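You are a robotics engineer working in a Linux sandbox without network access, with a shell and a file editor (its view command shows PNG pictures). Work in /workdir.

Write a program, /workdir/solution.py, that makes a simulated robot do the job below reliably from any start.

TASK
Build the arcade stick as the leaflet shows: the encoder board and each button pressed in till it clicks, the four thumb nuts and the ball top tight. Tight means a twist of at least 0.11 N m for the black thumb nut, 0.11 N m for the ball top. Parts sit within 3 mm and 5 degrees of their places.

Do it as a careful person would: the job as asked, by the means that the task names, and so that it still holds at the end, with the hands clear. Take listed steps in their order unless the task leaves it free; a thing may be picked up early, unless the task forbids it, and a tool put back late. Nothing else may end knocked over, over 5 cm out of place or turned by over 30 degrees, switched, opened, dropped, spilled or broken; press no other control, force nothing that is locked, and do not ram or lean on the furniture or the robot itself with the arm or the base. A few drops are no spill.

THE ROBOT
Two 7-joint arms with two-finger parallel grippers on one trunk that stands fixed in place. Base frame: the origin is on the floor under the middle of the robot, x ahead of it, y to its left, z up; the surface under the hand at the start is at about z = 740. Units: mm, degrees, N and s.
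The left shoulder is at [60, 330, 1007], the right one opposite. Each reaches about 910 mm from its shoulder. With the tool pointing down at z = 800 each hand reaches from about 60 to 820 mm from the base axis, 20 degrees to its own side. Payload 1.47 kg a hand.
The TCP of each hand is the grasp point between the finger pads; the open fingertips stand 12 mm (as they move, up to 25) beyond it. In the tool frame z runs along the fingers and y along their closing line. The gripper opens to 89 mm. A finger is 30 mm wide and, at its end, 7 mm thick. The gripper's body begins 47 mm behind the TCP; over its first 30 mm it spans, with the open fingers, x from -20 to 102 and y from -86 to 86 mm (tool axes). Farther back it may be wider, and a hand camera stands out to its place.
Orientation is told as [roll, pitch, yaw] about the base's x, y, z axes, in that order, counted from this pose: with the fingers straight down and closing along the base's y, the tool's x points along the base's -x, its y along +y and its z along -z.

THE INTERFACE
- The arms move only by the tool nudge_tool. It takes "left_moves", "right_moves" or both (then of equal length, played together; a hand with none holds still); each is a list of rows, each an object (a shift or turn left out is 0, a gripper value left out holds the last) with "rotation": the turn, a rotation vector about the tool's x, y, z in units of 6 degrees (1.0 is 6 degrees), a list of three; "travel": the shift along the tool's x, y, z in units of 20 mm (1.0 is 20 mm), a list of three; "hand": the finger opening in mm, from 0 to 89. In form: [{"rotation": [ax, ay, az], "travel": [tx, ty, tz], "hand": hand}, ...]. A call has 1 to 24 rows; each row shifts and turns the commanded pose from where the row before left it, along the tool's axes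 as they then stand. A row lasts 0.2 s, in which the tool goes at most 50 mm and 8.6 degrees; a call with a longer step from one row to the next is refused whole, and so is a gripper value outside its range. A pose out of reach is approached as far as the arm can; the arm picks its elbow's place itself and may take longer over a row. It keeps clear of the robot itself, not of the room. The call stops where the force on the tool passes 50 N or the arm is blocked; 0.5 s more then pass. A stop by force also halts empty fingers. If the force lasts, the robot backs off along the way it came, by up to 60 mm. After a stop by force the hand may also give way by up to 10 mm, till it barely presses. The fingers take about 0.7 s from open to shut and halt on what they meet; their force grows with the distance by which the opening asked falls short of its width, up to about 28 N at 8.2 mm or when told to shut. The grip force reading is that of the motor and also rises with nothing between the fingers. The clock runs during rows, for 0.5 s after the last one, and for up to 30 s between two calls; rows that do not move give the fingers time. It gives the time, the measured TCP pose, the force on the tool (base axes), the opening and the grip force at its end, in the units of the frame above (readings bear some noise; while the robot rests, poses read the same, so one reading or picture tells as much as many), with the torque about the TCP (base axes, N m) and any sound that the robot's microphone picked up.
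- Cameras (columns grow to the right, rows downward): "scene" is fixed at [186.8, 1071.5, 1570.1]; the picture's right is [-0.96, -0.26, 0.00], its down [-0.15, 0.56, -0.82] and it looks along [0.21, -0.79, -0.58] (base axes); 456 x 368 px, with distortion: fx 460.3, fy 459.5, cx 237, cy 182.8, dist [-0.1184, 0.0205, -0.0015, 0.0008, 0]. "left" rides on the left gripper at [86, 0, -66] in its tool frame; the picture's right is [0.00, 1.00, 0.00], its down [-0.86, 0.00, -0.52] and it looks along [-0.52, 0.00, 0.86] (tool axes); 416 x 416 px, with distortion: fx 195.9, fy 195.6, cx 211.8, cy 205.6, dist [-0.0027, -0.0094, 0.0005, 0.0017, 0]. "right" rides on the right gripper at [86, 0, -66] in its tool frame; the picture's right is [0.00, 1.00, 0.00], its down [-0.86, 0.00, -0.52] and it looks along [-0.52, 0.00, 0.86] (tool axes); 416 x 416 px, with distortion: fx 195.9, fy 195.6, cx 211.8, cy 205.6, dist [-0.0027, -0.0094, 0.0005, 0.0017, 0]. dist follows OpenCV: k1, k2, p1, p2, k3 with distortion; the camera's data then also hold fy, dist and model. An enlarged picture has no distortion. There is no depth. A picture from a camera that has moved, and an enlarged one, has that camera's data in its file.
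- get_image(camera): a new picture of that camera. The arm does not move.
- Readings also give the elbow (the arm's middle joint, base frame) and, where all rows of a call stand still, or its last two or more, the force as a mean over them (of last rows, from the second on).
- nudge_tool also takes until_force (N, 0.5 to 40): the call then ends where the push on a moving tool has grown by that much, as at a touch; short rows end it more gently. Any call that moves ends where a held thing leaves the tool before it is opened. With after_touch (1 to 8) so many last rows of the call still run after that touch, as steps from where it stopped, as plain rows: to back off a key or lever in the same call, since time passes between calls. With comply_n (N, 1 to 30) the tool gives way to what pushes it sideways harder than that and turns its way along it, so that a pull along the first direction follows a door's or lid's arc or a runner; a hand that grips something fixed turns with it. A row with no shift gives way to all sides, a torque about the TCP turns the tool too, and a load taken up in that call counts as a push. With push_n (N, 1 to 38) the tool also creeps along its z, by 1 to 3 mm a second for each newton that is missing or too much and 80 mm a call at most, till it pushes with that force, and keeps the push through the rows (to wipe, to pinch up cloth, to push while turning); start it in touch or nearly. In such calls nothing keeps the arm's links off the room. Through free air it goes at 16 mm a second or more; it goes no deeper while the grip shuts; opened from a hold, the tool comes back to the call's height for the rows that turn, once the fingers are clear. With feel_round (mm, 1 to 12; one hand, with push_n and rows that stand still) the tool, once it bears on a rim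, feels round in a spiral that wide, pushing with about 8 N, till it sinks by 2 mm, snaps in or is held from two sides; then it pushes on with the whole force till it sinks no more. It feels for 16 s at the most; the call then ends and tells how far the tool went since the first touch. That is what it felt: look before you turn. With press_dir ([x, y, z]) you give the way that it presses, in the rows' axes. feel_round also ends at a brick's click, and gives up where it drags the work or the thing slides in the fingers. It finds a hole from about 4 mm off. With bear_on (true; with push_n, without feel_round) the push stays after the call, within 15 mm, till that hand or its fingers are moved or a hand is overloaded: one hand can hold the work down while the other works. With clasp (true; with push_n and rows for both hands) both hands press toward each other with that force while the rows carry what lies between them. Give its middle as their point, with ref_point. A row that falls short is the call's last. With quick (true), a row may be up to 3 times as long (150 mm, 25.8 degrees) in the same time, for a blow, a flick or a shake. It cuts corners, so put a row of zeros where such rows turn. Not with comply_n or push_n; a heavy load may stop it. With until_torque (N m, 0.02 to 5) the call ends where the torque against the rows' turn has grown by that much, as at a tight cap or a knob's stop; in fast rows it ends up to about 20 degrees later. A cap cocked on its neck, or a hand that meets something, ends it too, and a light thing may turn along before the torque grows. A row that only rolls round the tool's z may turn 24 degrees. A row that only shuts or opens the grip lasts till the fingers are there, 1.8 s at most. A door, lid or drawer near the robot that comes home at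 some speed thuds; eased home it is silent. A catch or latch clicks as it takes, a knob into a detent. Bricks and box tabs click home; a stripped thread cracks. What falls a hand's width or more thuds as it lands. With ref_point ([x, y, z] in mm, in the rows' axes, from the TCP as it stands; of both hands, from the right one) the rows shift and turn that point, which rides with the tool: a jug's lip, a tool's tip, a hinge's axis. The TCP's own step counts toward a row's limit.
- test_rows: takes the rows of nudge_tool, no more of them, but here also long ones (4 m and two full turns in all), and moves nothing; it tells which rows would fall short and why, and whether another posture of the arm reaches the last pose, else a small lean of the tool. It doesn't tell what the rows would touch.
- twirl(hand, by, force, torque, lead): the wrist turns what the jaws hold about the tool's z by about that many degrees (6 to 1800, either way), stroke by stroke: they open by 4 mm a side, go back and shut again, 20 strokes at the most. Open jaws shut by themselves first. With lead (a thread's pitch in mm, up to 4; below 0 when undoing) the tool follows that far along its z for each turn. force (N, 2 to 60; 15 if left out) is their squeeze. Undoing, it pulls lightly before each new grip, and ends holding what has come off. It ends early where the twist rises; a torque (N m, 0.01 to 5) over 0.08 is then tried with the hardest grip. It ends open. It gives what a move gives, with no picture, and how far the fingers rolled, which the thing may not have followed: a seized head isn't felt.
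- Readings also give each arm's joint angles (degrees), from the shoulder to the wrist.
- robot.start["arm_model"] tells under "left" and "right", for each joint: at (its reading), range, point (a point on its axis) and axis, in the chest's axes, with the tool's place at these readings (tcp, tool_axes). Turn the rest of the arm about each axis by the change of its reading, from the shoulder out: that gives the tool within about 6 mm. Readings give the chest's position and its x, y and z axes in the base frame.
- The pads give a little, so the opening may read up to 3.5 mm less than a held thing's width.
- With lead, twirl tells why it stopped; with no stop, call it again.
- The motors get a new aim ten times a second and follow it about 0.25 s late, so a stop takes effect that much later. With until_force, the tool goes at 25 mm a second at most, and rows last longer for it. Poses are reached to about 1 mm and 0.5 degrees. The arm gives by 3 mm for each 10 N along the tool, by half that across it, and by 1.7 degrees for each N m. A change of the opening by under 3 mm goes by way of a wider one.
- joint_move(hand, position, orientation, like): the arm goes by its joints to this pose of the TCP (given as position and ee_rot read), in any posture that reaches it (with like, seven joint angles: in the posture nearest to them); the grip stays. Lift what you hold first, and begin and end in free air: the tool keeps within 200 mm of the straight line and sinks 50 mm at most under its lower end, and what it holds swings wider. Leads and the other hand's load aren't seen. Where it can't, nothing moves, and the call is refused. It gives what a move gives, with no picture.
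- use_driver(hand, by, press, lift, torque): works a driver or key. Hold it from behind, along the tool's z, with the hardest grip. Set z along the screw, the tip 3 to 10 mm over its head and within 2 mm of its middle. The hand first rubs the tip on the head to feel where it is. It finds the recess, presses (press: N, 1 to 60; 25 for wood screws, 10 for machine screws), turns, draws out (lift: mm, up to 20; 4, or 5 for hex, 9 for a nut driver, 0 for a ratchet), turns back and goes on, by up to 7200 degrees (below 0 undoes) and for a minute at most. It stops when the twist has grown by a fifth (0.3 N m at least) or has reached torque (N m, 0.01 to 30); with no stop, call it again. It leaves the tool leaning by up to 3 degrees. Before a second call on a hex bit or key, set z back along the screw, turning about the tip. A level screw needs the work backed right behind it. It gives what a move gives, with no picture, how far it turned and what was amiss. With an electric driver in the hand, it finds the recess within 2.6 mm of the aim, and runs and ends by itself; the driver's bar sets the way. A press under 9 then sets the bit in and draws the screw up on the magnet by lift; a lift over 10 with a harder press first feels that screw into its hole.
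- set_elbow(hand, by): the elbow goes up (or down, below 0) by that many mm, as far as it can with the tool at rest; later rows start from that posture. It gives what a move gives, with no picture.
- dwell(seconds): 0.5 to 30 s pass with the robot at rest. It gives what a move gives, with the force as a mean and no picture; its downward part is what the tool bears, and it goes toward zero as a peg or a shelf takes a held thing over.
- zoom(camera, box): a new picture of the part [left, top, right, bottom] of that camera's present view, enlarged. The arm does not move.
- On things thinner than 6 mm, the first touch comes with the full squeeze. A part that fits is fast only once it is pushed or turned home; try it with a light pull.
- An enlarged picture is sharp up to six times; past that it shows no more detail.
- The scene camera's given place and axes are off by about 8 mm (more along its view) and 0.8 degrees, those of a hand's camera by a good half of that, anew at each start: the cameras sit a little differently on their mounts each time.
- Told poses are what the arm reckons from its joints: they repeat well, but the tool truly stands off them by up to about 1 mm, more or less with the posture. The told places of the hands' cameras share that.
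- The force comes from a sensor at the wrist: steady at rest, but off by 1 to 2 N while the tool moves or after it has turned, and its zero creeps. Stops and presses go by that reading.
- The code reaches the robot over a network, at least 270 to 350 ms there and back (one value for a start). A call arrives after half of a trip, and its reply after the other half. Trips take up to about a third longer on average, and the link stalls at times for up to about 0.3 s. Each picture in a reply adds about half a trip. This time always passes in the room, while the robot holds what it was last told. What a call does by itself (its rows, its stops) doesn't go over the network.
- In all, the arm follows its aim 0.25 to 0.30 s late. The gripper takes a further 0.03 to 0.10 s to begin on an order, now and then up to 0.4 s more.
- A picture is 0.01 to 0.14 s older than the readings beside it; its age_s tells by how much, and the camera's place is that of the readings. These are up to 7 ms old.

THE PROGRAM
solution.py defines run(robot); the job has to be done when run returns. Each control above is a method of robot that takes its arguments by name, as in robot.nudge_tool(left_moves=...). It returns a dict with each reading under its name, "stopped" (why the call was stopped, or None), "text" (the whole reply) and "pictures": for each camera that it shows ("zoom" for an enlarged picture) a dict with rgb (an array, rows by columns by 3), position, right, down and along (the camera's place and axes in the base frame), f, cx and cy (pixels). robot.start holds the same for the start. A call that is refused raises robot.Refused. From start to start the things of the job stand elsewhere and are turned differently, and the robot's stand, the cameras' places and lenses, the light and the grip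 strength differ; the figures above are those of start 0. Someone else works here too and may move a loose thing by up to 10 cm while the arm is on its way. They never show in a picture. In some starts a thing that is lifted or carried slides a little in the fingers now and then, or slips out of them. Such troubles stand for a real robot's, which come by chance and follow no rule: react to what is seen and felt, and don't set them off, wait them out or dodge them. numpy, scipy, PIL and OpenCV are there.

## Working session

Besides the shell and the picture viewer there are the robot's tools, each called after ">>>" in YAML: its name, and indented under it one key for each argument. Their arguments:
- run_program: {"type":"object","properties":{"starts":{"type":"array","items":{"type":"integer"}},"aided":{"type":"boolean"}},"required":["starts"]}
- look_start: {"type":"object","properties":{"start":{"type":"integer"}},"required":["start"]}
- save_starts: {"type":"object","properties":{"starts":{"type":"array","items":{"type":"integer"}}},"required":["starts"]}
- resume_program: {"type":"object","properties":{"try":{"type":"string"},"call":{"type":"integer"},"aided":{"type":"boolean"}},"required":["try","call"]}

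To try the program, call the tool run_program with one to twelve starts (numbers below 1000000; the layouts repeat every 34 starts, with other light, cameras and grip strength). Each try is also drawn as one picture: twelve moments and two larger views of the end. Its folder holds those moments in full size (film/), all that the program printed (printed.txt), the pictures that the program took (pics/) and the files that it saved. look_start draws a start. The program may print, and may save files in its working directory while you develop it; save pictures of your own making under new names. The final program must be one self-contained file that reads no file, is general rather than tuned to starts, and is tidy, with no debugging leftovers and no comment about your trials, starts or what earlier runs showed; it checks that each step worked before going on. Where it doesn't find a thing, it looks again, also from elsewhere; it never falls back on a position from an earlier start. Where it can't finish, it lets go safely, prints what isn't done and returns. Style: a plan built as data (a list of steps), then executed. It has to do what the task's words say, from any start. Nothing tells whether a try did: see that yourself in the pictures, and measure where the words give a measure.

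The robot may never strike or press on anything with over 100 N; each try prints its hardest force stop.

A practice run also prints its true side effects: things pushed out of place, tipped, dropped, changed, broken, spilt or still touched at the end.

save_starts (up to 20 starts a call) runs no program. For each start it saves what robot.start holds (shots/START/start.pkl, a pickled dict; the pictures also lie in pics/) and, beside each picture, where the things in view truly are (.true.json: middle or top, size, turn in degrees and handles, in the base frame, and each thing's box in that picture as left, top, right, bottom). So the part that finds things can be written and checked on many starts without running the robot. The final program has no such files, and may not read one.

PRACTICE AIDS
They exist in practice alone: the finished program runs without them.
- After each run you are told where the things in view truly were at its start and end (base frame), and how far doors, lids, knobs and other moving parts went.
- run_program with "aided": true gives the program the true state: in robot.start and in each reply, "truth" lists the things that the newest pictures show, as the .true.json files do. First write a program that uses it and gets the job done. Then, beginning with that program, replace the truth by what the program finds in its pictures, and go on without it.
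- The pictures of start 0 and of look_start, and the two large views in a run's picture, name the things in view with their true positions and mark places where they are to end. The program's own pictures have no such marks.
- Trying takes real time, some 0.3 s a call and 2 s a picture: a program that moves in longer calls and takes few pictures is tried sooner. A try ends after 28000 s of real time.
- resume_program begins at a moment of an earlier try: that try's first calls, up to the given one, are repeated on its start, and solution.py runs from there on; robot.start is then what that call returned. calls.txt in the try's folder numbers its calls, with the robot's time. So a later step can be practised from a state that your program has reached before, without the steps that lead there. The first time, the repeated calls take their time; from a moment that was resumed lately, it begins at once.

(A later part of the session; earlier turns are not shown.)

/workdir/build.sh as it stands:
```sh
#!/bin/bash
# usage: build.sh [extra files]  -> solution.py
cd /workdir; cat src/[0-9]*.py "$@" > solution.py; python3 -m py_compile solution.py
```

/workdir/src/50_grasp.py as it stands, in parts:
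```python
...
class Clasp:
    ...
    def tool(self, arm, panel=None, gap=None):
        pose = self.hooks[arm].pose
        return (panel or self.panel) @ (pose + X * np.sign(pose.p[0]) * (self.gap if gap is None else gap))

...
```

```bash
cd /workdir; cat src/70_builder.py src/80_plan.py; cat dbg.py x_flip.py
```

```text
# ---------------------------------------------------------------- fitting parts

TIGHT = 0.16    # N m; the task asks for 0.11
WIGGLES = [np.zeros(3)] + [turn(Z * 137.5 * k) @ X * 0.55 * np.sqrt(k + 1) for k in range(1, 15)]


class Builder(Handler):
    """The actions that the plan's steps are made of."""

    def __init__(self, robot):
        super().__init__(robot)
        self.worker = self.arms[0]      # the arm that fits the present part

    def get_ready(self, _):
        self.room = Room(self.find_case(), self.arms)
        first, second = (self.calibrate(arm) for arm in self.arms)
        if norm(first.p - second.p) > 3:
            raise Trouble("the two cameras do not agree on the case")
        self.room = Room(between(first, second, 99, 99, 2)[0], self.arms)

    def survey(self, _):
        for viewpoint in SURVEY:
            self.scan(*viewpoint)

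    def insert(self, step):
        """Fetches the part and lowers it into its seat, feeling about if it meets a rim. The hand keeps hold."""
        arm, goal = self.fetch(step)
        fit, self.worker = step.fit, arm
        self.travel(arm, goal + Z * (fit.entry + 22))
        arm.home_in(goal + Z * (fit.entry + 18), step=12)
        self.check_hold(arm)
        arm.home_in(goal + Z * (fit.entry + 9), step=5)
        arm.clicked, height, middle, tries = False, fit.entry + 1, goal, 0
        while height > fit.caught:
            if tries == len(WIGGLES):
                raise Trouble(f"the {step.kind.name} does not go in")
            aim = middle + WIGGLES[tries]
            arm.home_in(aim + Z * (height + 2.5), step=3)
            before, height = height, fit.deepest + arm.feel(aim + Z * fit.deepest, step=1.5 if fit.entry > 30 else 1)
            middle, tries = (aim, 1) if height < before - 4 else (middle, tries + 1)
        self.room.fitted[step] = replace(arm.held, pose=self.room.case @ step.seat)

    def push_home(self, arm):
        """Presses harder and harder till there is a click; tells whether there was one."""
        for force in (9, 16, 24, 32):
            if not arm.clicked:
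                arm.play([{}] * 3, push_n=force)
        return arm.clicked

    def snap_held(self, step):
        arm = self.worker
        if not arm.held:
            raise Missing(f"the {step.kind.name} is no longer in the hand")
        arm.play([{}] * 3, push_n=8)
        if not self.push_home(arm):
            raise Missing(f"the {step.kind.name} did not click")

    def let_go(self, _):
        self.worker.release(7)
        self.worker.go(self.worker.aim + Z * 22, step=6)

    def top_of(self, step):
        return (self.room.case @ step.seat)(Z * step.kind.size[2] / 2)

    def press(self, step):
        """Presses a button that lies in its hole with the shut fingers."""
        arm, top = self.worker, self.top_of(step)
        if self.probe(self.use(arm), top, 15, 3) < -2:
            raise Missing("the button is not in its hole")
        clicked = self.push_home(arm)
        proud = (arm.pose(Z * fingertip(0)) - top)[2]
        self.rise(arm)
        if proud > 3:
            raise Missing("the button does not go into its hole")
        if not clicked and proud > 0.3:
            raise Trouble("the button did not click")

    def tighten(self, step):
        """Screws the part down till it is tight, and feels that it has come all the way."""
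        arm, top, kind = self.worker, self.top_of(step), step.kind
        if not arm.held:
            self.grip_on_thread(arm, step)
        arm.held, tight = None, False
        for _ in range(4):
            if not tight:
                arm.call("twirl", hand=arm.name, by=1800, force=15, torque=TIGHT, lead=step.fit.lead)
                tight = "torque asked for" in arm.text
        arm.go(arm.aim + Z * kind.size[2], step=8)
        proud = self.probe(arm, top, 9, 3)
        if proud < -2.5:
            raise Missing(f"the {kind.name} is not on its thread")
        if proud > 1.8 and tight:
            self.grip_on_thread(arm, step)
            arm.call("twirl", hand=arm.name, by=-540, force=30, lead=-step.fit.lead)
        if proud > 1.8 or not tight:
            raise Trouble(f"the {kind.name} has not run home")

    def grip_on_thread(self, arm, step):
        proud = self.probe(self.use(arm), self.top_of(step), 12, 3)
        if not -2.5 < proud < step.fit.caught + 2:
            raise Missing(f"the {step.kind.name} is not on its thread")
        tips = (self.room.case @ step.seat)(Z * (proud + step.kind.grip_z[0]))
        pose = Pose(tips + Z * fingertip(step.kind.width(1)), down(heading(tips - arm.chain.shoulder) + 180))
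        self.travel(arm, pose + Z * (step.kind.size[2] + 5), opening=step.kind.width(1) + 9)
        arm.feel(pose, step=3, force=3)

    def look_over(self, step):
        """Sees from two sides that the part sits in its seat."""
        expected = self.room.fitted[step]
        seen = self.inspect(self.worker, expected)
        if seen is None:
            raise Trouble(f"the {step.kind.name} cannot be seen in its seat")
        if norm(seen.pose.p - expected.pose.p) > 3.5 or angle(seen.pose.axis, Z) > 6:
            self.room.settle(seen)
            raise Missing(f"the {step.kind.name} does not sit in its seat")

    def follow_case(self, _):
        self.watch_case(self.worker)

    def lay_panel(self, step):
        """Carries the panel between both hands over the lever and lowers it on the studs."""
        for _ in range(6):
            panel, seat = self.find(PANEL, ""), self.room.case @ step.seat
            over = seat + Z * 62
            lifted = Pose(vec(*panel.pose.p[:2], over.p[2]), turn(Z * panel.pose.yaw))
            route = [panel.pose, lifted, *between(lifted, over, 100, 30), seat]
            clasp = Clasp(self.arms, panel.pose, route, self.room.blocks(panel))
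            if not any(self.clear_way(panel, clasp.tool(arm), clasp.hooks[arm].opening) for arm in self.arms):
                break
        try:
            self.hook_on(clasp, panel)
            self.carry_panel(clasp, lifted, over, seat)
        finally:
            self.unhook(clasp)
        self.room.forget(panel)
        self.room.fitted[step] = replace(panel, pose=seat)

    def hook_on(self, clasp, panel):
        for arm in sorted(self.arms, key=lambda arm: arm.parked):
            self.travel(arm, clasp.tool(arm, gap=25), panel, clasp.hooks[arm].opening)
        for arm in self.arms:
            arm.go(self.room.above(clasp.tool(arm)), step=10)
            arm.feel(clasp.tool(arm) + Z * 30, step=5, force=4)
        seen = clasp.sight(panel.pose)
        if seen.score < 0.25 or norm(seen.pose.p - panel.pose.p) > 3:
            raise Missing("the panel is no longer where it was seen")
        for arm in self.arms:
            arm.home_in(clasp.tool(arm) + Z * 18, step=5)
            if arm.feel(clasp.tool(arm), step=2, force=3) > 1.8:
                raise Trouble("a finger met something beside the panel")
        clasp.go(panel.pose, clasp.SHUT, 1)

    def carry_panel(self, clasp, lifted, over, seat):
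        start = clasp.panel
        try:
            clasp.go(start + Z * 10, clasp.SHUT, 2)
            if abs(clasp.sight(clasp.panel).pose.p[2] - clasp.panel.p[2]) > 4:
                raise Trouble("the panel did not come up with the hands")
            clasp.go(lifted, clasp.SHUT, 8)
            clasp.go(over, clasp.SHUT, 8)
            for height, step in ((22, 5), (14, 2)):
                seen = clasp.sight(clasp.panel)
                if seen.score < 0.25:
                    raise Trouble("the panel is not seen between the hands")
                goal = seat @ seen.pose.inv @ clasp.panel
                clasp.go(Pose(vec(*goal.p[:2], clasp.panel.p[2]), goal.R), clasp.SHUT, 2)
                clasp.go(goal + Z * height, clasp.SHUT, step)
            for wiggle in WIGGLES:
                clasp.move(goal + wiggle + Z * 5.5, clasp.SHUT, 0.7, until_force=3)
                if clasp.panel.p[2] < goal.p[2] + 8:
                    return
                clasp.go(goal + wiggle + Z * 12, clasp.SHUT, 2)
            raise Trouble("the panel does not go on the studs")
        except Trouble:
            if norm((clasp.panel.p - start.p)[:2]) > 10:
                clasp.go(Pose(vec(*clasp.panel.p[:2], over.p[2]), clasp.panel.R), clasp.SHUT, 5)
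                clasp.go(lifted, clasp.SHUT, 8)
            clasp.move(start, clasp.SHUT, 4, until_force=6)
            raise

    def unhook(self, clasp):
        if clasp.gap < clasp.OPEN:
            clasp.go(clasp.panel + Z * 0.5, clasp.OPEN + 2, 1)
        for arm in self.arms:
            self.rise(arm)
        for arm in self.arms:
            arm.go(arm.aim + unit((arm.aim.p - clasp.panel.p) * [1, 1, 0]) * 25 + Y * 70 * arm.side + Z * 60)
        self.worker = self.use(self.arms[0])

    def feel_panel(self, _):
        """Feels that both ends of the panel lie on the rim, and rubs an end down that has stayed on its studs."""
        for place in ([-50, 95, DECK], [50, -100, DECK]):
            point = self.room.case(place)
            if self.probe(self.worker, point, 13, 3) > 1.5:
                self.worker.play([{}] * 3, push_n=6, feel_round=4)
                raise Trouble("the panel did not lie flat")


# ---------------------------------------------------------------- the plan

@dataclass(eq=False)
class Fit:
    """How a kind of part goes in. Heights count from where it ends."""
    z: float            # of its middle, in the case's frame
    actions: tuple
    entry: float = 0    # where it can first touch its seat
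    caught: float = 0   # under this it has gone in
    deepest: float = 0  # how far the hand takes it
    lead: float = 0     # its thread's pitch


@dataclass(eq=False)
class Step:
    title: str
    actions: tuple
    kind: Kind = None
    colour: str = ""
    seat: Pose = None
    fit: Fit = None


PRESSED = Fit(-2.35, (Builder.insert, Builder.let_go, Builder.press), entry=18.4, caught=14.8, deepest=8.5)
FITS = {
    BOARD: Fit(-39.3, (Builder.insert, Builder.snap_held, Builder.let_go, Builder.look_over), 8, 2.5, -2),
    LEVER: Fit(-4, (Builder.insert, Builder.let_go, Builder.look_over), entry=17, caught=2.5, deepest=-3),
    PANEL: Fit(1.5, (Builder.lay_panel, Builder.feel_panel)),
    NUT: Fit(10, (Builder.insert, Builder.tighten), entry=9, caught=6.3, deepest=1, lead=0.7),
    LARGE: PRESSED,
    SMALL: PRESSED,
    SLEEVE: Fit(15, (Builder.insert, Builder.let_go), entry=43.5, caught=3, deepest=-2),
    WASHER: Fit(4, (Builder.insert, Builder.let_go, Builder.look_over), entry=39, caught=20, deepest=3.5),
    BALL: Fit(51, (Builder.insert, Builder.tighten), entry=8.5, caught=7, deepest=2, lead=1.0),
}


def fitting(kind, place, colour=""):
    fit = FITS[kind]
    title = f"fit the {colour + ' ' * bool(colour)}{kind.name} at {place}"
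    return Step(title, fit.actions + (Builder.follow_case,), kind, colour, Pose(vec(*place, fit.z)), fit)


PLAN = [
    Step("find the case and the parts", (Builder.get_ready, Builder.survey)),
    fitting(BOARD, (0, -42)),
    fitting(LEVER, SHAFT),
    fitting(PANEL, (0, 0)),
    *(fitting(NUT, stud) for stud in STUDS),
    *(fitting(LARGE, hole, colour) for colour, holes in LARGE_HOLES.items() for hole in holes),
    *(fitting(SMALL, hole) for hole in SMALL_HOLES),
    fitting(SLEEVE, SHAFT),
    fitting(WASHER, SHAFT),
    fitting(BALL, SHAFT),
]
ATTEMPTS = 8


def perform(builder, step):
    """Does the step's actions. One that fails is tried again; if the part has gone astray, all are."""
    actions = list(step.actions)
    for attempt in range(ATTEMPTS):
        try:
            if attempt and builder.room:
                builder.recover()
            while actions:
                actions[0](builder, step)
                actions.pop(0)
            return True
        except Trouble as trouble:
            print(f"{step.title}: {trouble}")
            if isinstance(trouble, Missing):
                builder.room.fitted.pop(step, None)
                actions = list(step.actions)
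    return False


def run(robot):
    builder = Builder(robot)
    undone = list(PLAN)
    while undone and perform(builder, undone[0]):
        undone.pop(0)
    try:
        if builder.room:
            builder.recover()
        for arm in builder.arms:
            builder.park(arm)
    except Trouble as trouble:
        print(f"the hands could not be drawn back: {trouble}")
    print("not done: " + "; ".join(step.title for step in undone) if undone else "the arcade stick is built")


import pickle, time as _t, traceback as _tb, os as _os
_run=run
class _D: n=0; last={}; views=[]; f=None; truth=[]; b=None; depth=0
def _fmt(x):
    if isinstance(x,Thing): return f"<{x.colour} {x.kind.name.split()[0]} {x.pose.p.round(1)} t{angle(x.pose.axis,Z):.0f} {x.score:.2f}>"
    if isinstance(x,Pose): return f"{x.p.round(1)}y{x.yaw:.1f}t{min(angle(x.axis,Z),angle(x.axis,-Z)):.0f}"
    if isinstance(x,Grasp): return f"G({_fmt(x.pose)} c{x.cost:.1f} gap{x.gap:.1f} o{x.opening:.0f})"
    if isinstance(x,Arm): return x.name[0].upper()
    if isinstance(x,Kind): return x.name
    if isinstance(x,Step): return x.title
    if isinstance(x,View): return f"v{x.n}"
    if isinstance(x,np.ndarray): return str(x.round(1))
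    if isinstance(x,(list,tuple)): return '('+','.join(map(_fmt,x[:6]))+')' if len(x)<9 else '..'
    if isinstance(x,(float,np.floating)): return f"{x:.2f}"
    if isinstance(x,(int,str,bool,np.bool_,type(None))): return str(x)
    return ''
def _log(*a): print(_D.n,f"{_D.last.get('time_s',0):.0f}s",*a,file=_D.f,flush=True)
def _true(p):
    ts=[t for t in _D.truth or [] if norm(p-t['centre'])<25]
    return ' '.join(f"TRUE[{t['name'].split()[-1]} {(p-t['centre']).round(1)} t{t['tilt']}]" for t in ts)
def _wrap(o,k,pre=False):
    g=o[k] if isinstance(o,dict) else getattr(o,k)
    def f(*a,**kw):
        s=' '.join(filter(None,map(_fmt,a)))
        if pre: _log('>',k,s)
        r=g(*a,**kw)
        if not pre: _log(k,s,'->',_fmt(r),_true(r.pose.p) if isinstance(r,Thing) else '',(f"at {(a[0].pose.p-a[1].p).round(1)} F{a[0].force.round(1)} j3={a[0].joints[2]:.0f}" if k=='feel' else ''))
        return r
    o.__setitem__(k,f) if isinstance(o,dict) else setattr(o,k,f)
def _state(b):
    r=b.room; th=lambda t:(t.kind.name,t.pose.p,t.pose.R,t.colour,float(t.score))
    return dict(case=(r.case.p,r.case.R),mat=(r.mat.p,r.mat.R),loose=[th(t) for t in r.loose],fitted={s.title:th(t) for s,t in r.fitted.items()},arms={a.name:(a.mount,a.camera_bias,a.parked) for a in b.arms},n=_D.n,truth=_D.truth,
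        lens={a.name:{k:b.arms[0].robot.start['pictures'][a.name][k] for k in('f','cx','cy')} for a in b.arms})
def _restore(b,st):
    K={k.name:k for k in FITS}; th=lambda t:Thing(K[t[0]],Pose(np.array(t[1]),np.array(t[2])),t[3],t[4])
    b.room=Room(Pose(*map(np.array,st['mat'])),b.arms); b.room.case=Pose(*map(np.array,st['case'])); b.room.loose=[th(t) for t in st['loose']]
    b.room.fitted={s:th(st['fitted'][s.title]) for s in PLAN if s.title in st['fitted']}
    for a in b.arms: m,c,a.parked=st['arms'][a.name]; a.mount,a.camera_bias=np.array(m),np.array(c)
def run(robot):
    global print
    np.set_printoptions(suppress=True); _D.f=open('log.txt','w'); _p=print; G=run.__globals__; states={}; vf=open('views.pkl','wb'); st=G.get('_RESUME')
    def print(*a,file=None,**k):
        if file: _p(*a,file=file,**k)
        else: _log('!!',*a)
    if st:
        _D.n=st['n']; robot.start['pictures']={k:dict(v,rgb=np.zeros((416,416,3))) for k,v in st['lens'].items()}
    class P:
        def __getattr__(_,k):
            if k in('start','Refused'): return getattr(robot,k)
            def f(**kw):
                try: r=getattr(robot,k)(**kw)
                finally: _D.n+=1
                if k=='zoom': _D.pic=r['pictures']['zoom']; _D.truth=r.get('truth')
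                else:
                    _D.last=r; ex=[l for l in r['text'].split('\n') if l.strip() and not l.startswith(('left_','right_','chest','time_s')) and 'by as much as was asked' not in l]
                    if ex or k in('twirl','joint_move'): _log('  ',k,' | '.join(ex)[:200])
                return r
            return f
    look=Arm.look
    def lk(a,*x):
        v=look(a,*x); v.n=_D.n; p=_D.pic
        pickle.dump(dict(n=v.n,png=cv2.imencode('.jpg',np.array(p['rgb']),[1,97,7,0x111111])[1].tobytes(),f=p['f'],cx=p['cx'],cy=p['cy'],tool=(v.tool.p,v.tool.R),tcp=(a.pose.p,a.pose.R),mount=a.mount,arm=a.name,truth=_D.truth),vf); vf.flush(); return v
    Arm.look=lk
    for o,ks,pre in ((G,'best_grasp in_fingers',0),(Finder,'inspect probe calibrate find_case',0),(Finder,'scan',1),(Arm,'feel',0),(Arm,'take',1),(Clasp,'sight move',0),(Room,'move_case',1),(Handler,'hand_over set_down recover',1)):
        for k in ks.split(): _wrap(o,k,pre)
    cs=Handler.check_still_there; rf=refine
    def cst(s,a,t):
        def r(*x): q=rf(*x); _log('still',_fmt(x[0]),(q.pose.p-t.pose.p).round(1),_fmt(q.score)); return q
        G['refine']=r
        try: return cs(s,a,t)
        finally: G['refine']=rf
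    Handler.check_still_there=cst
    pf=perform
    def perf(b,step):
        if st and not b.room: _restore(b,st)
        if st and (step.title in st['fitted'] or step is PLAN[0]): return True
        if b.room: states[step.title]=_state(b); pickle.dump(states,open('states.pkl','wb'))
        _log('=====',step.title,f'cpu {_t.process_time():.0f}'); return pf(b,step)
    G['perform']=perf
    try: _run(P())
    except Exception: _log('CRASH',_tb.format_exc()); _p('CRASH',_tb.format_exc()[-300:])
    _log(f'end cpu {_t.process_time():.0f}')

def _flips(b,step):
    for g in sorted([t for t in b.room.loose if t.kind in SMALL_PARTS and t.score>.45 and (t.colour=='red' or t.kind is SMALL or t.foot[2]<745 or t.pose.axis[2]<.9)],key=lambda t:t.pose.p[1]):
        if g in b.room.loose and g.score<1: b.confirm(g)
    for t in list(b.room.loose):
        if t.score>=1 and t.pose.axis[2]<.8:
            t=b.confirm(t)
            if t: b.set_down(b.turn_upright(b.pick(t))); b.confirm(b.room.loose[-1])
PLAN[:]=[PLAN[0],Step('flips',(_flips,))]+PLAN[1:4]
```

```bash
cd /workdir; ./build.sh dbg.py x_flip.py; ls runs | tail -5
```

```text
013_start7
014_start7
015_start7
016_start18
016_start7
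```

>>> run_program:
  starts: [17,21]
  aided: true

```text
start 17: the program ran to its end; ended at 394 s after 159 calls; force stops 0; side effects: none; picture: runs/017_start17/film.png
truly, at the start (base frame, mm): lever unit middle [614.0, -261.0, 786.0], turned 6.0 degrees; button panel middle [408.0, 395.0, 774.0], turned 0.0 degrees; shaft sleeve middle [335.0, -195.0, 767.0], turned -65.0 degrees; dust washer middle [286.0, -5.0, 764.0], turned -90.0 degrees; encoder board middle [520.0, -111.0, 759.0], turned 96.0 degrees; black thumb nut middle [201.0, 11.0, 747.0], turned -13.0 degrees; black thumb nut middle [451.0, -102.0, 758.0], turned 83.0 degrees; black thumb nut middle [271.0, 297.0, 758.0], turned 52.0 degrees; black thumb nut middle [406.0, 269.0, 758.0], turned 157.0 degrees; large button middle [416.0, -260.0, 764.0], turned -115.0 degrees; large button middle [538.0, -286.0, 764.0], turned -139.0 degrees; large button middle [329.0, -296.0, 764.0], turned 108.0 degrees; large button middle [334.0, -85.0, 764.0], turned -31.0 degrees; large button middle [269.0, -223.0, 764.0], turned 88.0 degrees; large button middle [551.0, -23.0, 764.0], turned -13.0 degrees; large button middle [249.0, -106.0, 764.0], turned -177.0 degrees
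truly, at the end (base frame, mm): lever unit middle [614.0, -261.0, 786.0], turned 6.0 degrees; button panel middle [408.0, 395.0, 774.0], turned 0.0 degrees; shaft sleeve middle [335.0, -195.0, 767.0], turned -65.0 degrees; dust washer middle [286.0, -5.0, 764.0], turned -90.0 degrees; encoder board middle [490.0, -109.0, 759.0], turned 94.0 degrees; black thumb nut middle [201.0, 11.0, 747.0], turned -13.0 degrees; black thumb nut middle [451.0, -102.0, 758.0], turned 83.0 degrees; black thumb nut middle [271.0, 297.0, 758.0], turned 52.0 degrees; black thumb nut middle [406.0, 269.0, 758.0], turned 157.0 degrees; large button middle [416.0, -260.0, 764.0], turned -115.0 degrees; large button middle [538.0, -286.0, 764.0], turned -139.0 degrees; large button middle [329.0, -296.0, 764.0], turned 108.0 degrees; large button middle [334.0, -85.0, 764.0], turned -31.0 degrees; large button middle [269.0, -223.0, 764.0], turned 88.0 degrees; large button middle [551.0, -23.0, 764.0], turned -13.0 degrees; large button middle [249.0, -106.0, 764.0], turned -177.0 degrees

start 21: the program ran to its end; ended at 565 s after 231 calls; force stops 0; side effects: none; picture: runs/017_start21/film.png
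truly, at the start (base frame, mm): lever unit middle [524.0, -122.0, 797.0], turned 10.0 degrees; button panel middle [408.0, 395.0, 774.0], turned 0.0 degrees; shaft sleeve middle [369.0, -50.0, 767.0], turned -28.0 degrees; dust washer middle [286.0, -5.0, 764.0], turned -90.0 degrees; encoder board middle [342.0, -220.0, 759.0], turned -24.0 degrees; black thumb nut middle [222.0, 304.0, 748.0], turned -86.0 degrees; black thumb nut middle [253.0, 242.0, 758.0], turned -49.0 degrees; black thumb nut middle [343.0, -135.0, 758.0], turned 38.0 degrees; black thumb nut middle [223.0, 57.0, 747.0], turned -54.0 degrees; large button middle [452.0, -67.0, 764.0], turned -86.0 degrees; large button middle [391.0, -95.0, 764.0], turned -101.0 degrees; large button middle [621.0, -268.0, 753.0], turned 104.0 degrees; large button middle [383.0, -328.0, 753.0], turned -15.0 degrees; large button middle [251.0, -243.0, 764.0], turned -17.0 degrees; large button middle [560.0, -27.0, 764.0], turned -10.0 degrees; large button middle [614.0, -181.0, 753.0], turned -126.0 degrees
truly, at the end (base frame, mm): lever unit middle [524.0, -122.0, 797.0], turned 10.0 degrees; button panel middle [408.0, 395.0, 774.0], turned 0.0 degrees; shaft sleeve middle [369.0, -50.0, 767.0], turned -28.0 degrees; dust washer middle [286.0, -5.0, 764.0], turned -90.0 degrees; encoder board middle [342.0, -220.0, 759.0], turned -24.0 degrees; black thumb nut middle [222.0, 304.0, 748.0], turned -86.0 degrees; black thumb nut middle [253.0, 242.0, 758.0], turned -49.0 degrees; black thumb nut middle [343.0, -135.0, 758.0], turned 38.0 degrees; black thumb nut middle [223.0, 57.0, 747.0], turned -54.0 degrees; large button middle [452.0, -67.0, 764.0], turned -86.0 degrees; large button middle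 [391.0, -95.0, 764.0], turned -101.0 degrees; large button middle [621.0, -268.0, 753.0], turned 104.0 degrees; large button middle [383.0, -328.0, 753.0], turned -15.0 degrees; large button middle [251.0, -243.0, 764.0], turned -17.0 degrees; large button middle [560.0, -27.0, 764.0], turned -10.0 degrees; large button middle [614.0, -181.0, 753.0], turned -126.0 degrees
```

```bash
cd /workdir; cut -c1-260 runs/017_start17/log.txt | head -150
```

```text
0 0s ===== find the case and the parts cpu 1
1 3s    joint_move 
2 8s    joint_move 
4 8s find_case  -> [433.3 110.6 806. ]y0.0t0  
5 12s    nudge_tool left joints allow a turn about the tool's z of: [230.0, -230.0]
7 15s    nudge_tool left joints allow a turn about the tool's z of: [150.0, -270.0]
9 18s    nudge_tool left joints allow a turn about the tool's z of: [80.0, -310.0]
11 21s    nudge_tool left joints allow a turn about the tool's z of: [80.0, -310.0]
12 26s    joint_move 
13 28s    nudge_tool left joints allow a turn about the tool's z of: [250.0, -110.0]
15 32s    nudge_tool left joints allow a turn about the tool's z of: [330.0, -30.0]
17 34s    nudge_tool left joints allow a turn about the tool's z of: [360.0, -40.0]
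18 36s    nudge_tool left joints allow a turn about the tool's z of: [360.0, -40.0]
19 40s    nudge_tool left joints allow a turn about the tool's z of: [320.0, -40.0]
20 41s    nudge_tool left joints allow a turn about the tool's z of: [320.0, -40.0]
20 41s feel L [350.2 135.  822.6]y-75.4t0 -> 8.18  at [ 1.2 -0.5  8.2] F[0.  0.  0.3] j3=2
20 41s probe L [350.2 135.  806.3] 8 8 -> 0.18  
20 41s calibrate L -> [433.3 105.2 806.4]y0.1t0  
21 43s    nudge_tool left joints allow a turn about the tool's z of: [360.0, -40.0]
22 46s    nudge_tool left joints allow a turn about the tool's z of: [200.0, -220.0]
23 49s    joint_move 
24 54s    nudge_tool right joints allow a turn about the tool's z of: [210.0, -170.0]
26 57s    nudge_tool right joints allow a turn about the tool's z of: [70.0, -290.0]
28 62s    nudge_tool right joints allow a turn about the tool's z of: [30.0, -330.0]
30 68s    nudge_tool right joints allow a turn about the tool's z of: [220.0, -150.0]
31 70s    nudge_tool right joints allow a turn about the tool's z of: [230.0, -150.0]
33 73s    nudge_tool right joints allow a turn about the tool's z of: [310.0, -50.0]
35 76s    nudge_tool right joints allow a turn about the tool's z of: [300.0, -90.0]
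36 78s    nudge_tool right joints allow a turn about the tool's z of: [290.0, -90.0]
37 81s    nudge_tool right joints allow a turn about the tool's z of: [290.0, -90.0]
38 82s    nudge_tool right joints allow a turn about the tool's z of: [290.0, -90.0]
38 82s feel R [350.5  74.8 822.5]y4.7t0 -> 7.78  at [0.6 0.8 7.8] F[-0.1 -0.1  0.4] j3=84
38 82s probe R [350.5  74.8 806.2] 8 8 -> -0.22  
38 82s calibrate R -> [433.3 105.2 805.9]y0.3t0  
38 82s > scan 115 -335 350
39 84s    nudge_tool right joints allow a turn about the tool's z of: [300.0, -90.0]
40 87s    nudge_tool right joints allow a turn about the tool's z of: [340.0, -30.0]
41 87s > scan -120 -335 350
42 102s    nudge_tool right joints allow a turn about the tool's z of: [270.0, -120.0] | the right forearm leant on something, up to 18 N | stops so far: 1 | stopped in row 12 (right hand): the arm was blocked; the command
42 102s !! find the case and the parts: the right arm was stopped: stopped in row 12 (right hand): the arm was blocked; the commanded pose is now the measured one
42 102s > recover 
43 103s    nudge_tool right joints allow a turn about the tool's z of: [270.0, -120.0] | stops so far: 1
43 103s > scan 115 -335 350
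44 105s    nudge_tool right joints allow a turn about the tool's z of: [270.0, -120.0] | stops so far: 1
45 108s    joint_move stops so far: 1
46 110s    nudge_tool right joints allow a turn about the tool's z of: [270.0, -70.0] | stops so far: 1
47 110s > scan -120 -335 350
48 124s    nudge_tool right joints allow a turn about the tool's z of: [280.0, -230.0] | stops so far: 1
49 126s    nudge_tool left joints allow a turn about the tool's z of: [200.0, -290.0] | stops so far: 1
50 130s    joint_move stops so far: 1
51 132s    nudge_tool left joints allow a turn about the tool's z of: [260.0, -100.0] | stops so far: 1
52 132s > scan -120 -55 350
53 139s    nudge_tool left joints allow a turn about the tool's z of: [260.0, -100.0] | stops so far: 1
54 143s    joint_move stops so far: 1
55 144s    nudge_tool left joints allow a turn about the tool's z of: [200.0, -290.0] | stops so far: 1
56 148s    nudge_tool right joints allow a turn about the tool's z of: [80.0, -240.0] | stops so far: 1
57 148s > scan -120 235 350
58 157s    nudge_tool right joints allow a turn about the tool's z of: [280.0, -230.0] | stops so far: 1
59 161s    nudge_tool left joints allow a turn about the tool's z of: [150.0, -360.0] | stops so far: 1
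60 161s > scan 115 235 350
61 168s    nudge_tool left joints allow a turn about the tool's z of: [60.0, -280.0] | stops so far: 1
62 168s > scan 115 -55 350
63 176s    nudge_tool left joints allow a turn about the tool's z of: [100.0, -250.0] | stops so far: 1
64 176s ===== flips cpu 49
65 189s    nudge_tool left joints allow a turn about the tool's z of: [190.0, -210.0] | stops so far: 1
67 195s    nudge_tool left joints allow a turn about the tool's z of: [290.0, -80.0] | stops so far: 1
68 195s inspect L <red large [ 259.5 -350.6  753.2] t0 0.55> -> <red ball [ 259.4 -350.5  757.4] t0 0.75>  
69 201s    nudge_tool left joints allow a turn about the tool's z of: [200.0, -220.0] | stops so far: 1
70 204s    joint_move stops so far: 1
71 207s    nudge_tool right joints allow a turn about the tool's z of: [310.0, -160.0] | stops so far: 1
73 209s    nudge_tool right joints allow a turn about the tool's z of: [270.0, -180.0] | stops so far: 1
74 209s inspect R <red large [ 328.8 -296.2  764.2] t0 0.66> -> <red large [ 329.8 -295.8  764.2] t0 0.72> TRUE[button [0.8 0.2 0.2] t0] 
75 212s    nudge_tool right joints allow a turn about the tool's z of: [260.0, -110.0] | stops so far: 1
77 216s    nudge_tool right joints allow a turn about the tool's z of: [240.0, -140.0] | stops so far: 1
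78 216s inspect R <gray shaft [ 642.7 -250.9  747.2] t90 0.45> -> None  
79 221s    nudge_tool right joints allow a turn about the tool's z of: [210.0, -230.0] | stops so far: 1
80 223s    joint_move stops so far: 1
81 227s    joint_move stops so far: 1
82 230s    nudge_tool left joints allow a turn about the tool's z of: [270.0, -100.0] | stops so far: 1
84 232s    nudge_tool left joints allow a turn about the tool's z of: [260.0, -130.0] | stops so far: 1
85 232s inspect L <black thumb [ 332.5 -197.7  759.1] t90 0.46> -> <black shaft [ 334.8 -194.8  767.7] t0 0.73> TRUE[sleeve [-0.2  0.2  0.7] t0] 
86 235s    nudge_tool left joints allow a turn about the tool's z of: [100.0, -90.0] | stops so far: 1
88 237s    nudge_tool left joints allow a turn about the tool's z of: [270.0, -120.0] | stops so far: 1
89 237s inspect L <white small [ 267.6 -161.8  764.2] t0 0.66> -> <white small [ 268.  -162.   764.2] t0 0.75>  
90 243s    nudge_tool left joints allow a turn about the tool's z of: [200.0, -220.0] | stops so far: 1
91 246s    joint_move stops so far: 1
92 250s    nudge_tool right joints allow a turn about the tool's z of: [140.0, -210.0] | stops so far: 1
94 253s    nudge_tool right joints allow a turn about the tool's z of: [150.0, -230.0] | stops so far: 1
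95 253s inspect R <gray thumb [ 542.5 -116.   759.1] t90 0.51> -> None  
96 257s    nudge_tool right joints allow a turn about the tool's z of: [190.0, -210.0] | stops so far: 1
98 259s    nudge_tool right joints allow a turn about the tool's z of: [150.0, -230.0] | stops so far: 1
99 259s inspect R <black thumb [ 519.8 -110.3  759.1] t90 0.46> -> <black thumb [ 519.4 -111.   759.1] t90 0.42> TRUE[board [-0.6  0.   0.1] t0] 
100 263s    nudge_tool right joints allow a turn about the tool's z of: [280.0, -160.0] | stops so far: 1
101 267s    joint_move stops so far: 1
102 269s    nudge_tool left joints allow a turn about the tool's z of: [250.0, -90.0] | stops so far: 1
104 272s    nudge_tool left joints allow a turn about the tool's z of: [230.0, -130.0] | stops so far: 1
105 272s inspect L <red large [333.8 -85.6 764.2] t0 0.79> -> <red large [334.  -85.1 764.2] t0 0.72> TRUE[button [-0.  -0.1  0.2] t0] 
106 278s    nudge_tool left joints allow a turn about the tool's z of: [200.0, -220.0] | stops so far: 1
107 282s    joint_move stops so far: 1
108 286s    joint_move stops so far: 1
109 288s    nudge_tool right joints allow a turn about the tool's z of: [140.0, -300.0] | stops so far: 1
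111 290s    nudge_tool right joints allow a turn about the tool's z of: [110.0, -240.0] | stops so far: 1
112 290s inspect R <black thumb [200.6  11.1 747.2] t180 0.46> -> <black thumb [200.6  10.9 747.2] t180 0.61> TRUE[nut [-0.4 -0.1  0.2] t180] 
113 293s    nudge_tool right joints allow a turn about the tool's z of: [80.0, -60.0] | stops so far: 1
115 296s    nudge_tool right joints allow a turn about the tool's z of: [110.0, -250.0] | stops so far: 1
116 296s inspect R <white small [208.4 136.8 753. ] t82 0.46> -> <white small [209.8 137.4 753. ] t82 0.63>  
117 300s    nudge_tool right joints allow a turn about the tool's z of: [250.0, -280.0] | the right forearm leant on something, up to 19 N | stops so far: 2 | stopped in row 12 (right hand): the arm was blocked; the command
117 300s !! flips: the right arm was stopped: stopped in row 12 (right hand): the arm was blocked; the commanded pose is now the measured one
117 300s > recover 
118 302s    nudge_tool right joints allow a turn about the tool's z of: [250.0, -280.0] | stops so far: 2
119 304s    nudge_tool right joints allow a turn about the tool's z of: [250.0, -280.0] | the right forearm leant on something, up to 16 N | stops so far: 3 | stopped in row 2 (right hand): the arm was blocked (forearm on s
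119 304s !! flips: the right arm was stopped: stopped in row 2 (right hand): the arm was blocked (forearm on something outside); the commanded pose is now the measured one
119 304s > recover 
120 305s    nudge_tool right joints allow a turn about the tool's z of: [250.0, -280.0] | the right forearm leant on something, up to 14 N | stops so far: 3
121 307s    nudge_tool right joints allow a turn about the tool's z of: [250.0, -280.0] | the right forearm leant on something, up to 30 N | stops so far: 4 | stopped in row 2 (right hand): the arm was blocked (forearm on s
121 307s !! flips: the right arm was stopped: stopped in row 2 (right hand): the arm was blocked (forearm on something outside); the commanded pose is now the measured one
121 307s > recover 
122 308s    nudge_tool right joints allow a turn about the tool's z of: [250.0, -280.0] | stops so far: 4
123 310s    nudge_tool right joints allow a turn about the tool's z of: [270.0, -260.0] | the right forearm leant on something, up to 34 N | stops so far: 5 | stopped in row 4 (right hand): the arm was blocked (forearm on s
123 310s !! flips: the right arm was stopped: stopped in row 4 (right hand): the arm was blocked (forearm on something outside); the commanded pose is now the measured one
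123 310s > recover 
124 311s    nudge_tool right joints allow a turn about the tool's z of: [270.0, -260.0] | the right forearm leant on something, up to 6 N | stops so far: 5
125 312s    nudge_tool right joints allow a turn about the tool's z of: [270.0, -260.0] | the right forearm leant on something, up to 49 N | hardest press of base, trunk or arm so far: 47 N | stops so far: 6 | stopped in ro
125 312s !! flips: the right arm was stopped: stopped in row 3 (right hand): the arm was blocked; the commanded pose is now the measured one
125 312s > recover 
126 314s    nudge_tool right joints allow a turn about the tool's z of: [270.0, -260.0] | the right forearm leant on something, up to 15 N | hardest press of base, trunk or arm so far: 47 N | stops so far: 6
127 316s    nudge_tool right joints allow a turn about the tool's z of: [270.0, -250.0] | the right forearm leant on something, up to 33 N | hardest press of base, trunk or arm so far: 47 N | stops so far: 7 | stopped in ro
127 316s !! flips: the right arm was stopped: stopped in row 2 (right hand): the arm was blocked; the commanded pose is now the measured one
127 316s > recover 
128 317s    nudge_tool right joints allow a turn about the tool's z of: [270.0, -250.0] | hardest press of base, trunk or arm so far: 47 N | stops so far: 7
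129 318s    nudge_tool right joints allow a turn about the tool's z of: [200.0, -230.0] | the right forearm leant on something, up to 30 N | hardest press of base, trunk or arm so far: 47 N | stops so far: 8 | stopped in ro
129 318s !! flips: the right arm was stopped: stopped in row 3 (right hand): the arm was blocked; the commanded pose is now the measured one
129 318s > recover 
130 320s    nudge_tool right joints allow a turn about the tool's z of: [200.0, -230.0] | hardest press of base, trunk or arm so far: 47 N | stops so far: 8
131 321s    nudge_tool right joints allow a turn about the tool's z of: [200.0, -230.0] | the right forearm leant on something, up to 29 N | hardest press of base, trunk or arm so far: 47 N | stops so far: 8
132 323s    joint_move the right forearm leant on something, up to 29 N | hardest press of base, trunk or arm so far: 47 N | stops so far: 8
133 328s    nudge_tool left joints allow a turn about the tool's z of: [240.0, -140.0] | hardest press of base, trunk or arm so far: 47 N | stops so far: 8
135 333s    nudge_tool left joints allow a turn about the tool's z of: [130.0, -240.0] | hardest press of base, trunk or arm so far: 47 N | stops so far: 8
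136 333s inspect L <gray thumb [627.3 162.6 748.1] t90 0.47> -> None  
137 338s    nudge_tool left joints allow a turn about the tool's z of: [200.0, -200.0] | hardest press of base, trunk or arm so far: 47 N | stops so far: 8
138 342s    joint_move hardest press of base, trunk or arm so far: 47 N | stops so far: 8
139 347s    nudge_tool right joints allow a turn about the tool's z of: [20.0, -250.0] | hardest press of base, trunk or arm so far: 47 N | stops so far: 8
141 350s    nudge_tool right joints allow a turn about the tool's z of: [40.0, -130.0] | hardest press of base, trunk or arm so far: 47 N | stops so far: 8
142 353s    joint_move hardest press of base, trunk or arm so far: 47 N | stops so far: 8
143 356s    nudge_tool right joints allow a turn about the tool's z of: [30.0, -360.0] | hardest press of base, trunk or arm so far: 47 N | stops so far: 8
144 356s inspect R <black thumb [339.1 217.  759.1] t90 0.47> -> <black shaft [341.3 202.9 752.8] t90 0.38>  
145 359s    nudge_tool right joints allow a turn about the tool's z of: [50.0, -320.0] | hardest press of base, trunk or arm so far: 47 N | stops so far: 8
147 362s    nudge_tool right joints allow a turn about the tool's z of: [70.0, -290.0] | hardest press of base, trunk or arm so far: 47 N | stops so far: 8
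148 362s inspect R <black thumb [ 519.4 -111.   759.1] t90 1.00> -> <black shaft [ 519.5 -110.7  758.2] t90 0.37> TRUE[board [-0.5  0.3 -0.8] t0] 
148 362s best_grasp R <black shaft [ 519.5 -110.7  758.2] t90 1.00> .. () -> G([ 497.7 -113.1  777.3]y6.3t0 c171.9 gap-14.9 o25)  
```

```bash
cd /workdir; cat > lg.sh <<'E'
#!/bin/bash
# lg.sh run : condensed log
sed -E 's/(left|right) joints allow a turn about the tool.s z of: \[[^]]*\]( \| )?//g; s/hardest press of base, trunk or arm so far: [0-9]+ N( \| )?//; s/stops so far: [0-9]+( \| )?//' runs/$1/log.txt | grep -vE '^[0-9]+ [0-9]+s +nudge_tool *$' | cut -c1-${2:-200}
E
chmod +x lg.sh; ./lg.sh 017_start17 | tail -12; echo; ./lg.sh 017_start21
```

```text
148 362s inspect R <black thumb [ 519.4 -111.   759.1] t90 1.00> -> <black shaft [ 519.5 -110.7  758.2] t90 0.37> TRUE[board [-0.5  0.3 -0.8] t0] 
148 362s best_grasp R <black shaft [ 519.5 -110.7  758.2] t90 1.00> .. () -> G([ 497.7 -113.1  777.3]y6.3t0 c171.9 gap-14.9 o25)  
148 362s best_grasp L <black shaft [ 519.5 -110.7  758.2] t90 1.00> .. () -> G([ 497.7 -113.1  777.3]y6.3t0 c171.1 gap-14.9 o25)  
152 369s inspect R < encoder [ 520.7 -112.7  762.7] t0 0.77> -> <gray encoder [ 519.4 -110.8  759.6] t1 0.53> TRUE[board [-0.6  0.2  0.6] t0] 
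152 369s best_grasp R <black shaft [ 519.5 -110.7  758.2] t90 1.00> .. () -> G([ 503.7 -112.5  780.3]y6.3t0 c148.4 gap-13.5 o25)  
152 369s best_grasp L <black shaft [ 519.5 -110.7  758.2] t90 1.00> .. () -> G([ 503.7 -112.5  780.3]y6.3t0 c147.6 gap-13.5 o25)  
155 384s feel R [ 503.7 -112.5  810.3]y6.3t0 -> -1.92  at [-0.2 -0.8 -1.9] F[-0.2  0.2  0.1] j3=11
156 384s still (v156) [0.7 0.3 0. ] 0.15
156 384s !! flips: the shaft sleeve is no longer where it was seen
156 384s > recover 
159 394s !! not done: flips; fit the encoder board at (0, -42); fit the lever unit at (-4, 78); fit the button panel at (0, 0)
159 394s end cpu 59

0 0s ===== find the case and the parts cpu 0
1 4s    joint_move 
2 9s    joint_move 
4 9s find_case  -> [429.1 104.7 806. ]y0.0t0  
12 26s    joint_move 
20 40s feel L [350.1 135.1 821.7]y-76.4t0 -> 8.62  at [ 1.1 -0.6  8.6] F[ 0.  -0.3  0.1] j3=2
20 40s probe L [350.1 135.1 805.3] 8 8 -> 0.62  
20 40s calibrate L -> [433.  104.9 805.9]y-0.2t0  
23 48s    joint_move 
38 77s feel R [350.1  74.5 821.4]y4.7t0 -> 8.92  at [0.8 0.1 8.9] F[ 0.1 -0.2  0.1] j3=86
38 77s probe R [350.1  74.5 805. ] 8 8 -> 0.92  
38 77s calibrate R -> [433.2 104.4 805.9]y-0.0t0  
38 77s > scan 115 -335 350
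41 81s > scan -120 -335 350
42 94s    nudge_tool the right forearm leant on something, up to 23 N | stopped in row 11 (right hand): the arm was blocked; the command
42 94s !! find the case and the parts: the right arm was stopped: stopped in row 11 (right hand): the arm was blocked; the commanded pose is now the measured one
42 94s > recover 
43 96s    nudge_tool the right forearm leant on something, up to 8 N | 
43 96s > scan 115 -335 350
44 97s    nudge_tool the right forearm leant on something, up to 7 N | 
45 100s    joint_move 
47 102s > scan -120 -335 350
50 122s    joint_move 
52 125s > scan -120 -55 350
54 141s    joint_move 
57 147s > scan -120 235 350
60 162s > scan 115 235 350
62 168s > scan 115 -55 350
63 180s !! find the case and the parts: a pose is out of reach
63 180s > recover 
64 181s > scan 115 -335 350
66 186s    joint_move 
69 191s > scan -120 -335 350
72 205s    joint_move 
74 207s > scan -120 -55 350
76 220s    joint_move 
79 226s > scan -120 235 350
82 241s > scan 115 235 350
84 247s > scan 115 -55 350
85 257s !! find the case and the parts: a pose is out of reach
85 257s > recover 
86 259s > scan 115 -335 350
88 264s    joint_move 
91 269s > scan -120 -335 350
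94 284s    joint_move 
96 286s > scan -120 -55 350
98 302s    joint_move 
101 308s > scan -120 235 350
104 323s > scan 115 235 350
106 330s > scan 115 -55 350
108 339s ===== flips cpu 124
113 357s inspect R <red large [ 382.2 -328.1  752.9] t0 0.72> -> <red large [ 382.7 -328.4  752.9] t0 0.73> TRUE[button [-0.3 -0.4 -0.1] t0] 
117 363s inspect R <red large [ 619.1 -268.2  752.9] t0 0.89> -> <red large [ 620.7 -268.6  752.9] t0 0.64> TRUE[button [-0.3 -0.6 -0.1] t0] 
121 369s inspect R <gray thumb [ 352.9 -245.   758.8] t90 0.51> -> None  
123 377s    joint_move 
127 382s inspect L <black shaft [ 340.4 -222.5  757.9] t90 0.48> -> None  
131 386s inspect L <black thumb [ 331.7 -196.4  758.8] t90 0.47> -> None  
133 395s    joint_move 
137 401s inspect R <green large [ 612.3 -185.7  752.9] t0 0.64> -> <green large [ 613.6 -181.4  752.9] t0 0.62> TRUE[button [-0.4 -0.4 -0.1] t0] 
141 409s inspect R <black thumb [720.3 -56.9 747.8] t90 0.50> -> None  
142 411s    nudge_tool right hand out of reach, approached as far as the arm can: row 4 (row 4: the arm is stretched; short by 19.0 mm and 0.0 degrees) | sto
143 413s    joint_move 
147 418s inspect R <yellow large [560.3 -29.3 763.9] t180 0.63> -> <yellow large [559.8 -27.6 763.9] t0 0.71> TRUE[button [-0.2 -0.6 -0.1] t0] 
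149 425s    joint_move 
153 436s    joint_move 
155 438s inspect L <white small [550.3  27.2 763.9] t0 0.81> -> <white small [550.   26.9 763.9] t0 0.74>  
159 445s inspect L <gray small [706.3  53.5 752.9] t180 0.48> -> None  
162 455s    joint_move 
166 462s inspect R <black thumb [222.2  56.9 746.9] t0 0.55> -> <black thumb [222.4  56.9 746.9] t0 0.65> TRUE[nut [-0.6 -0.1 -0.1] t0] 
171 476s inspect L <gray small [718.9  73.8 752.7] t82 0.52> -> None  
174 485s    joint_move 
178 493s inspect R <red large [304.4 102.4 763.9] t180 0.64> -> <red ball [306.2 101.2 768.2] t0 0.65>  
182 500s inspect R <black thumb [339.5 164.8 758.8] t90 0.45> -> None  
185 505s    nudge_tool right hand out of reach, approached as far as the arm can: row 3 (row 3: the arm would meet the other arm; short by 14.0 mm and 1.0 degrees) | right joints allow a turn about th
186 506s    nudge_tool right hand out of reach, approached as far as the arm can: row 1 (row 1: the arm would meet the other arm; short by 14.0 mm and 0.0 degrees) | right joints allow a turn about th
187 506s !! flips: joint_move was refused: it found no way there; nothing moved
187 506s > recover 
192 512s !! flips: joint_move was refused: it found no way there; nothing moved
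192 512s > recover 
198 520s !! flips: joint_move was refused: it found no way there; nothing moved
198 520s > recover 
204 528s !! flips: joint_move was refused: it found no way there; nothing moved
204 528s > recover 
210 535s !! flips: joint_move was refused: it found no way there; nothing moved
210 535s > recover 
216 542s !! flips: joint_move was refused: it found no way there; nothing moved
216 542s > recover 
222 550s !! flips: joint_move was refused: it found no way there; nothing moved
222 550s > recover 
228 557s !! flips: joint_move was refused: it found no way there; nothing moved
228 557s > recover 
231 564s    joint_move 
231 564s !! not done: flips; fit the encoder board at (0, -42); fit the lever unit at (-4, 78); fit the button panel at (0, 0)
231 564s end cpu 136
```

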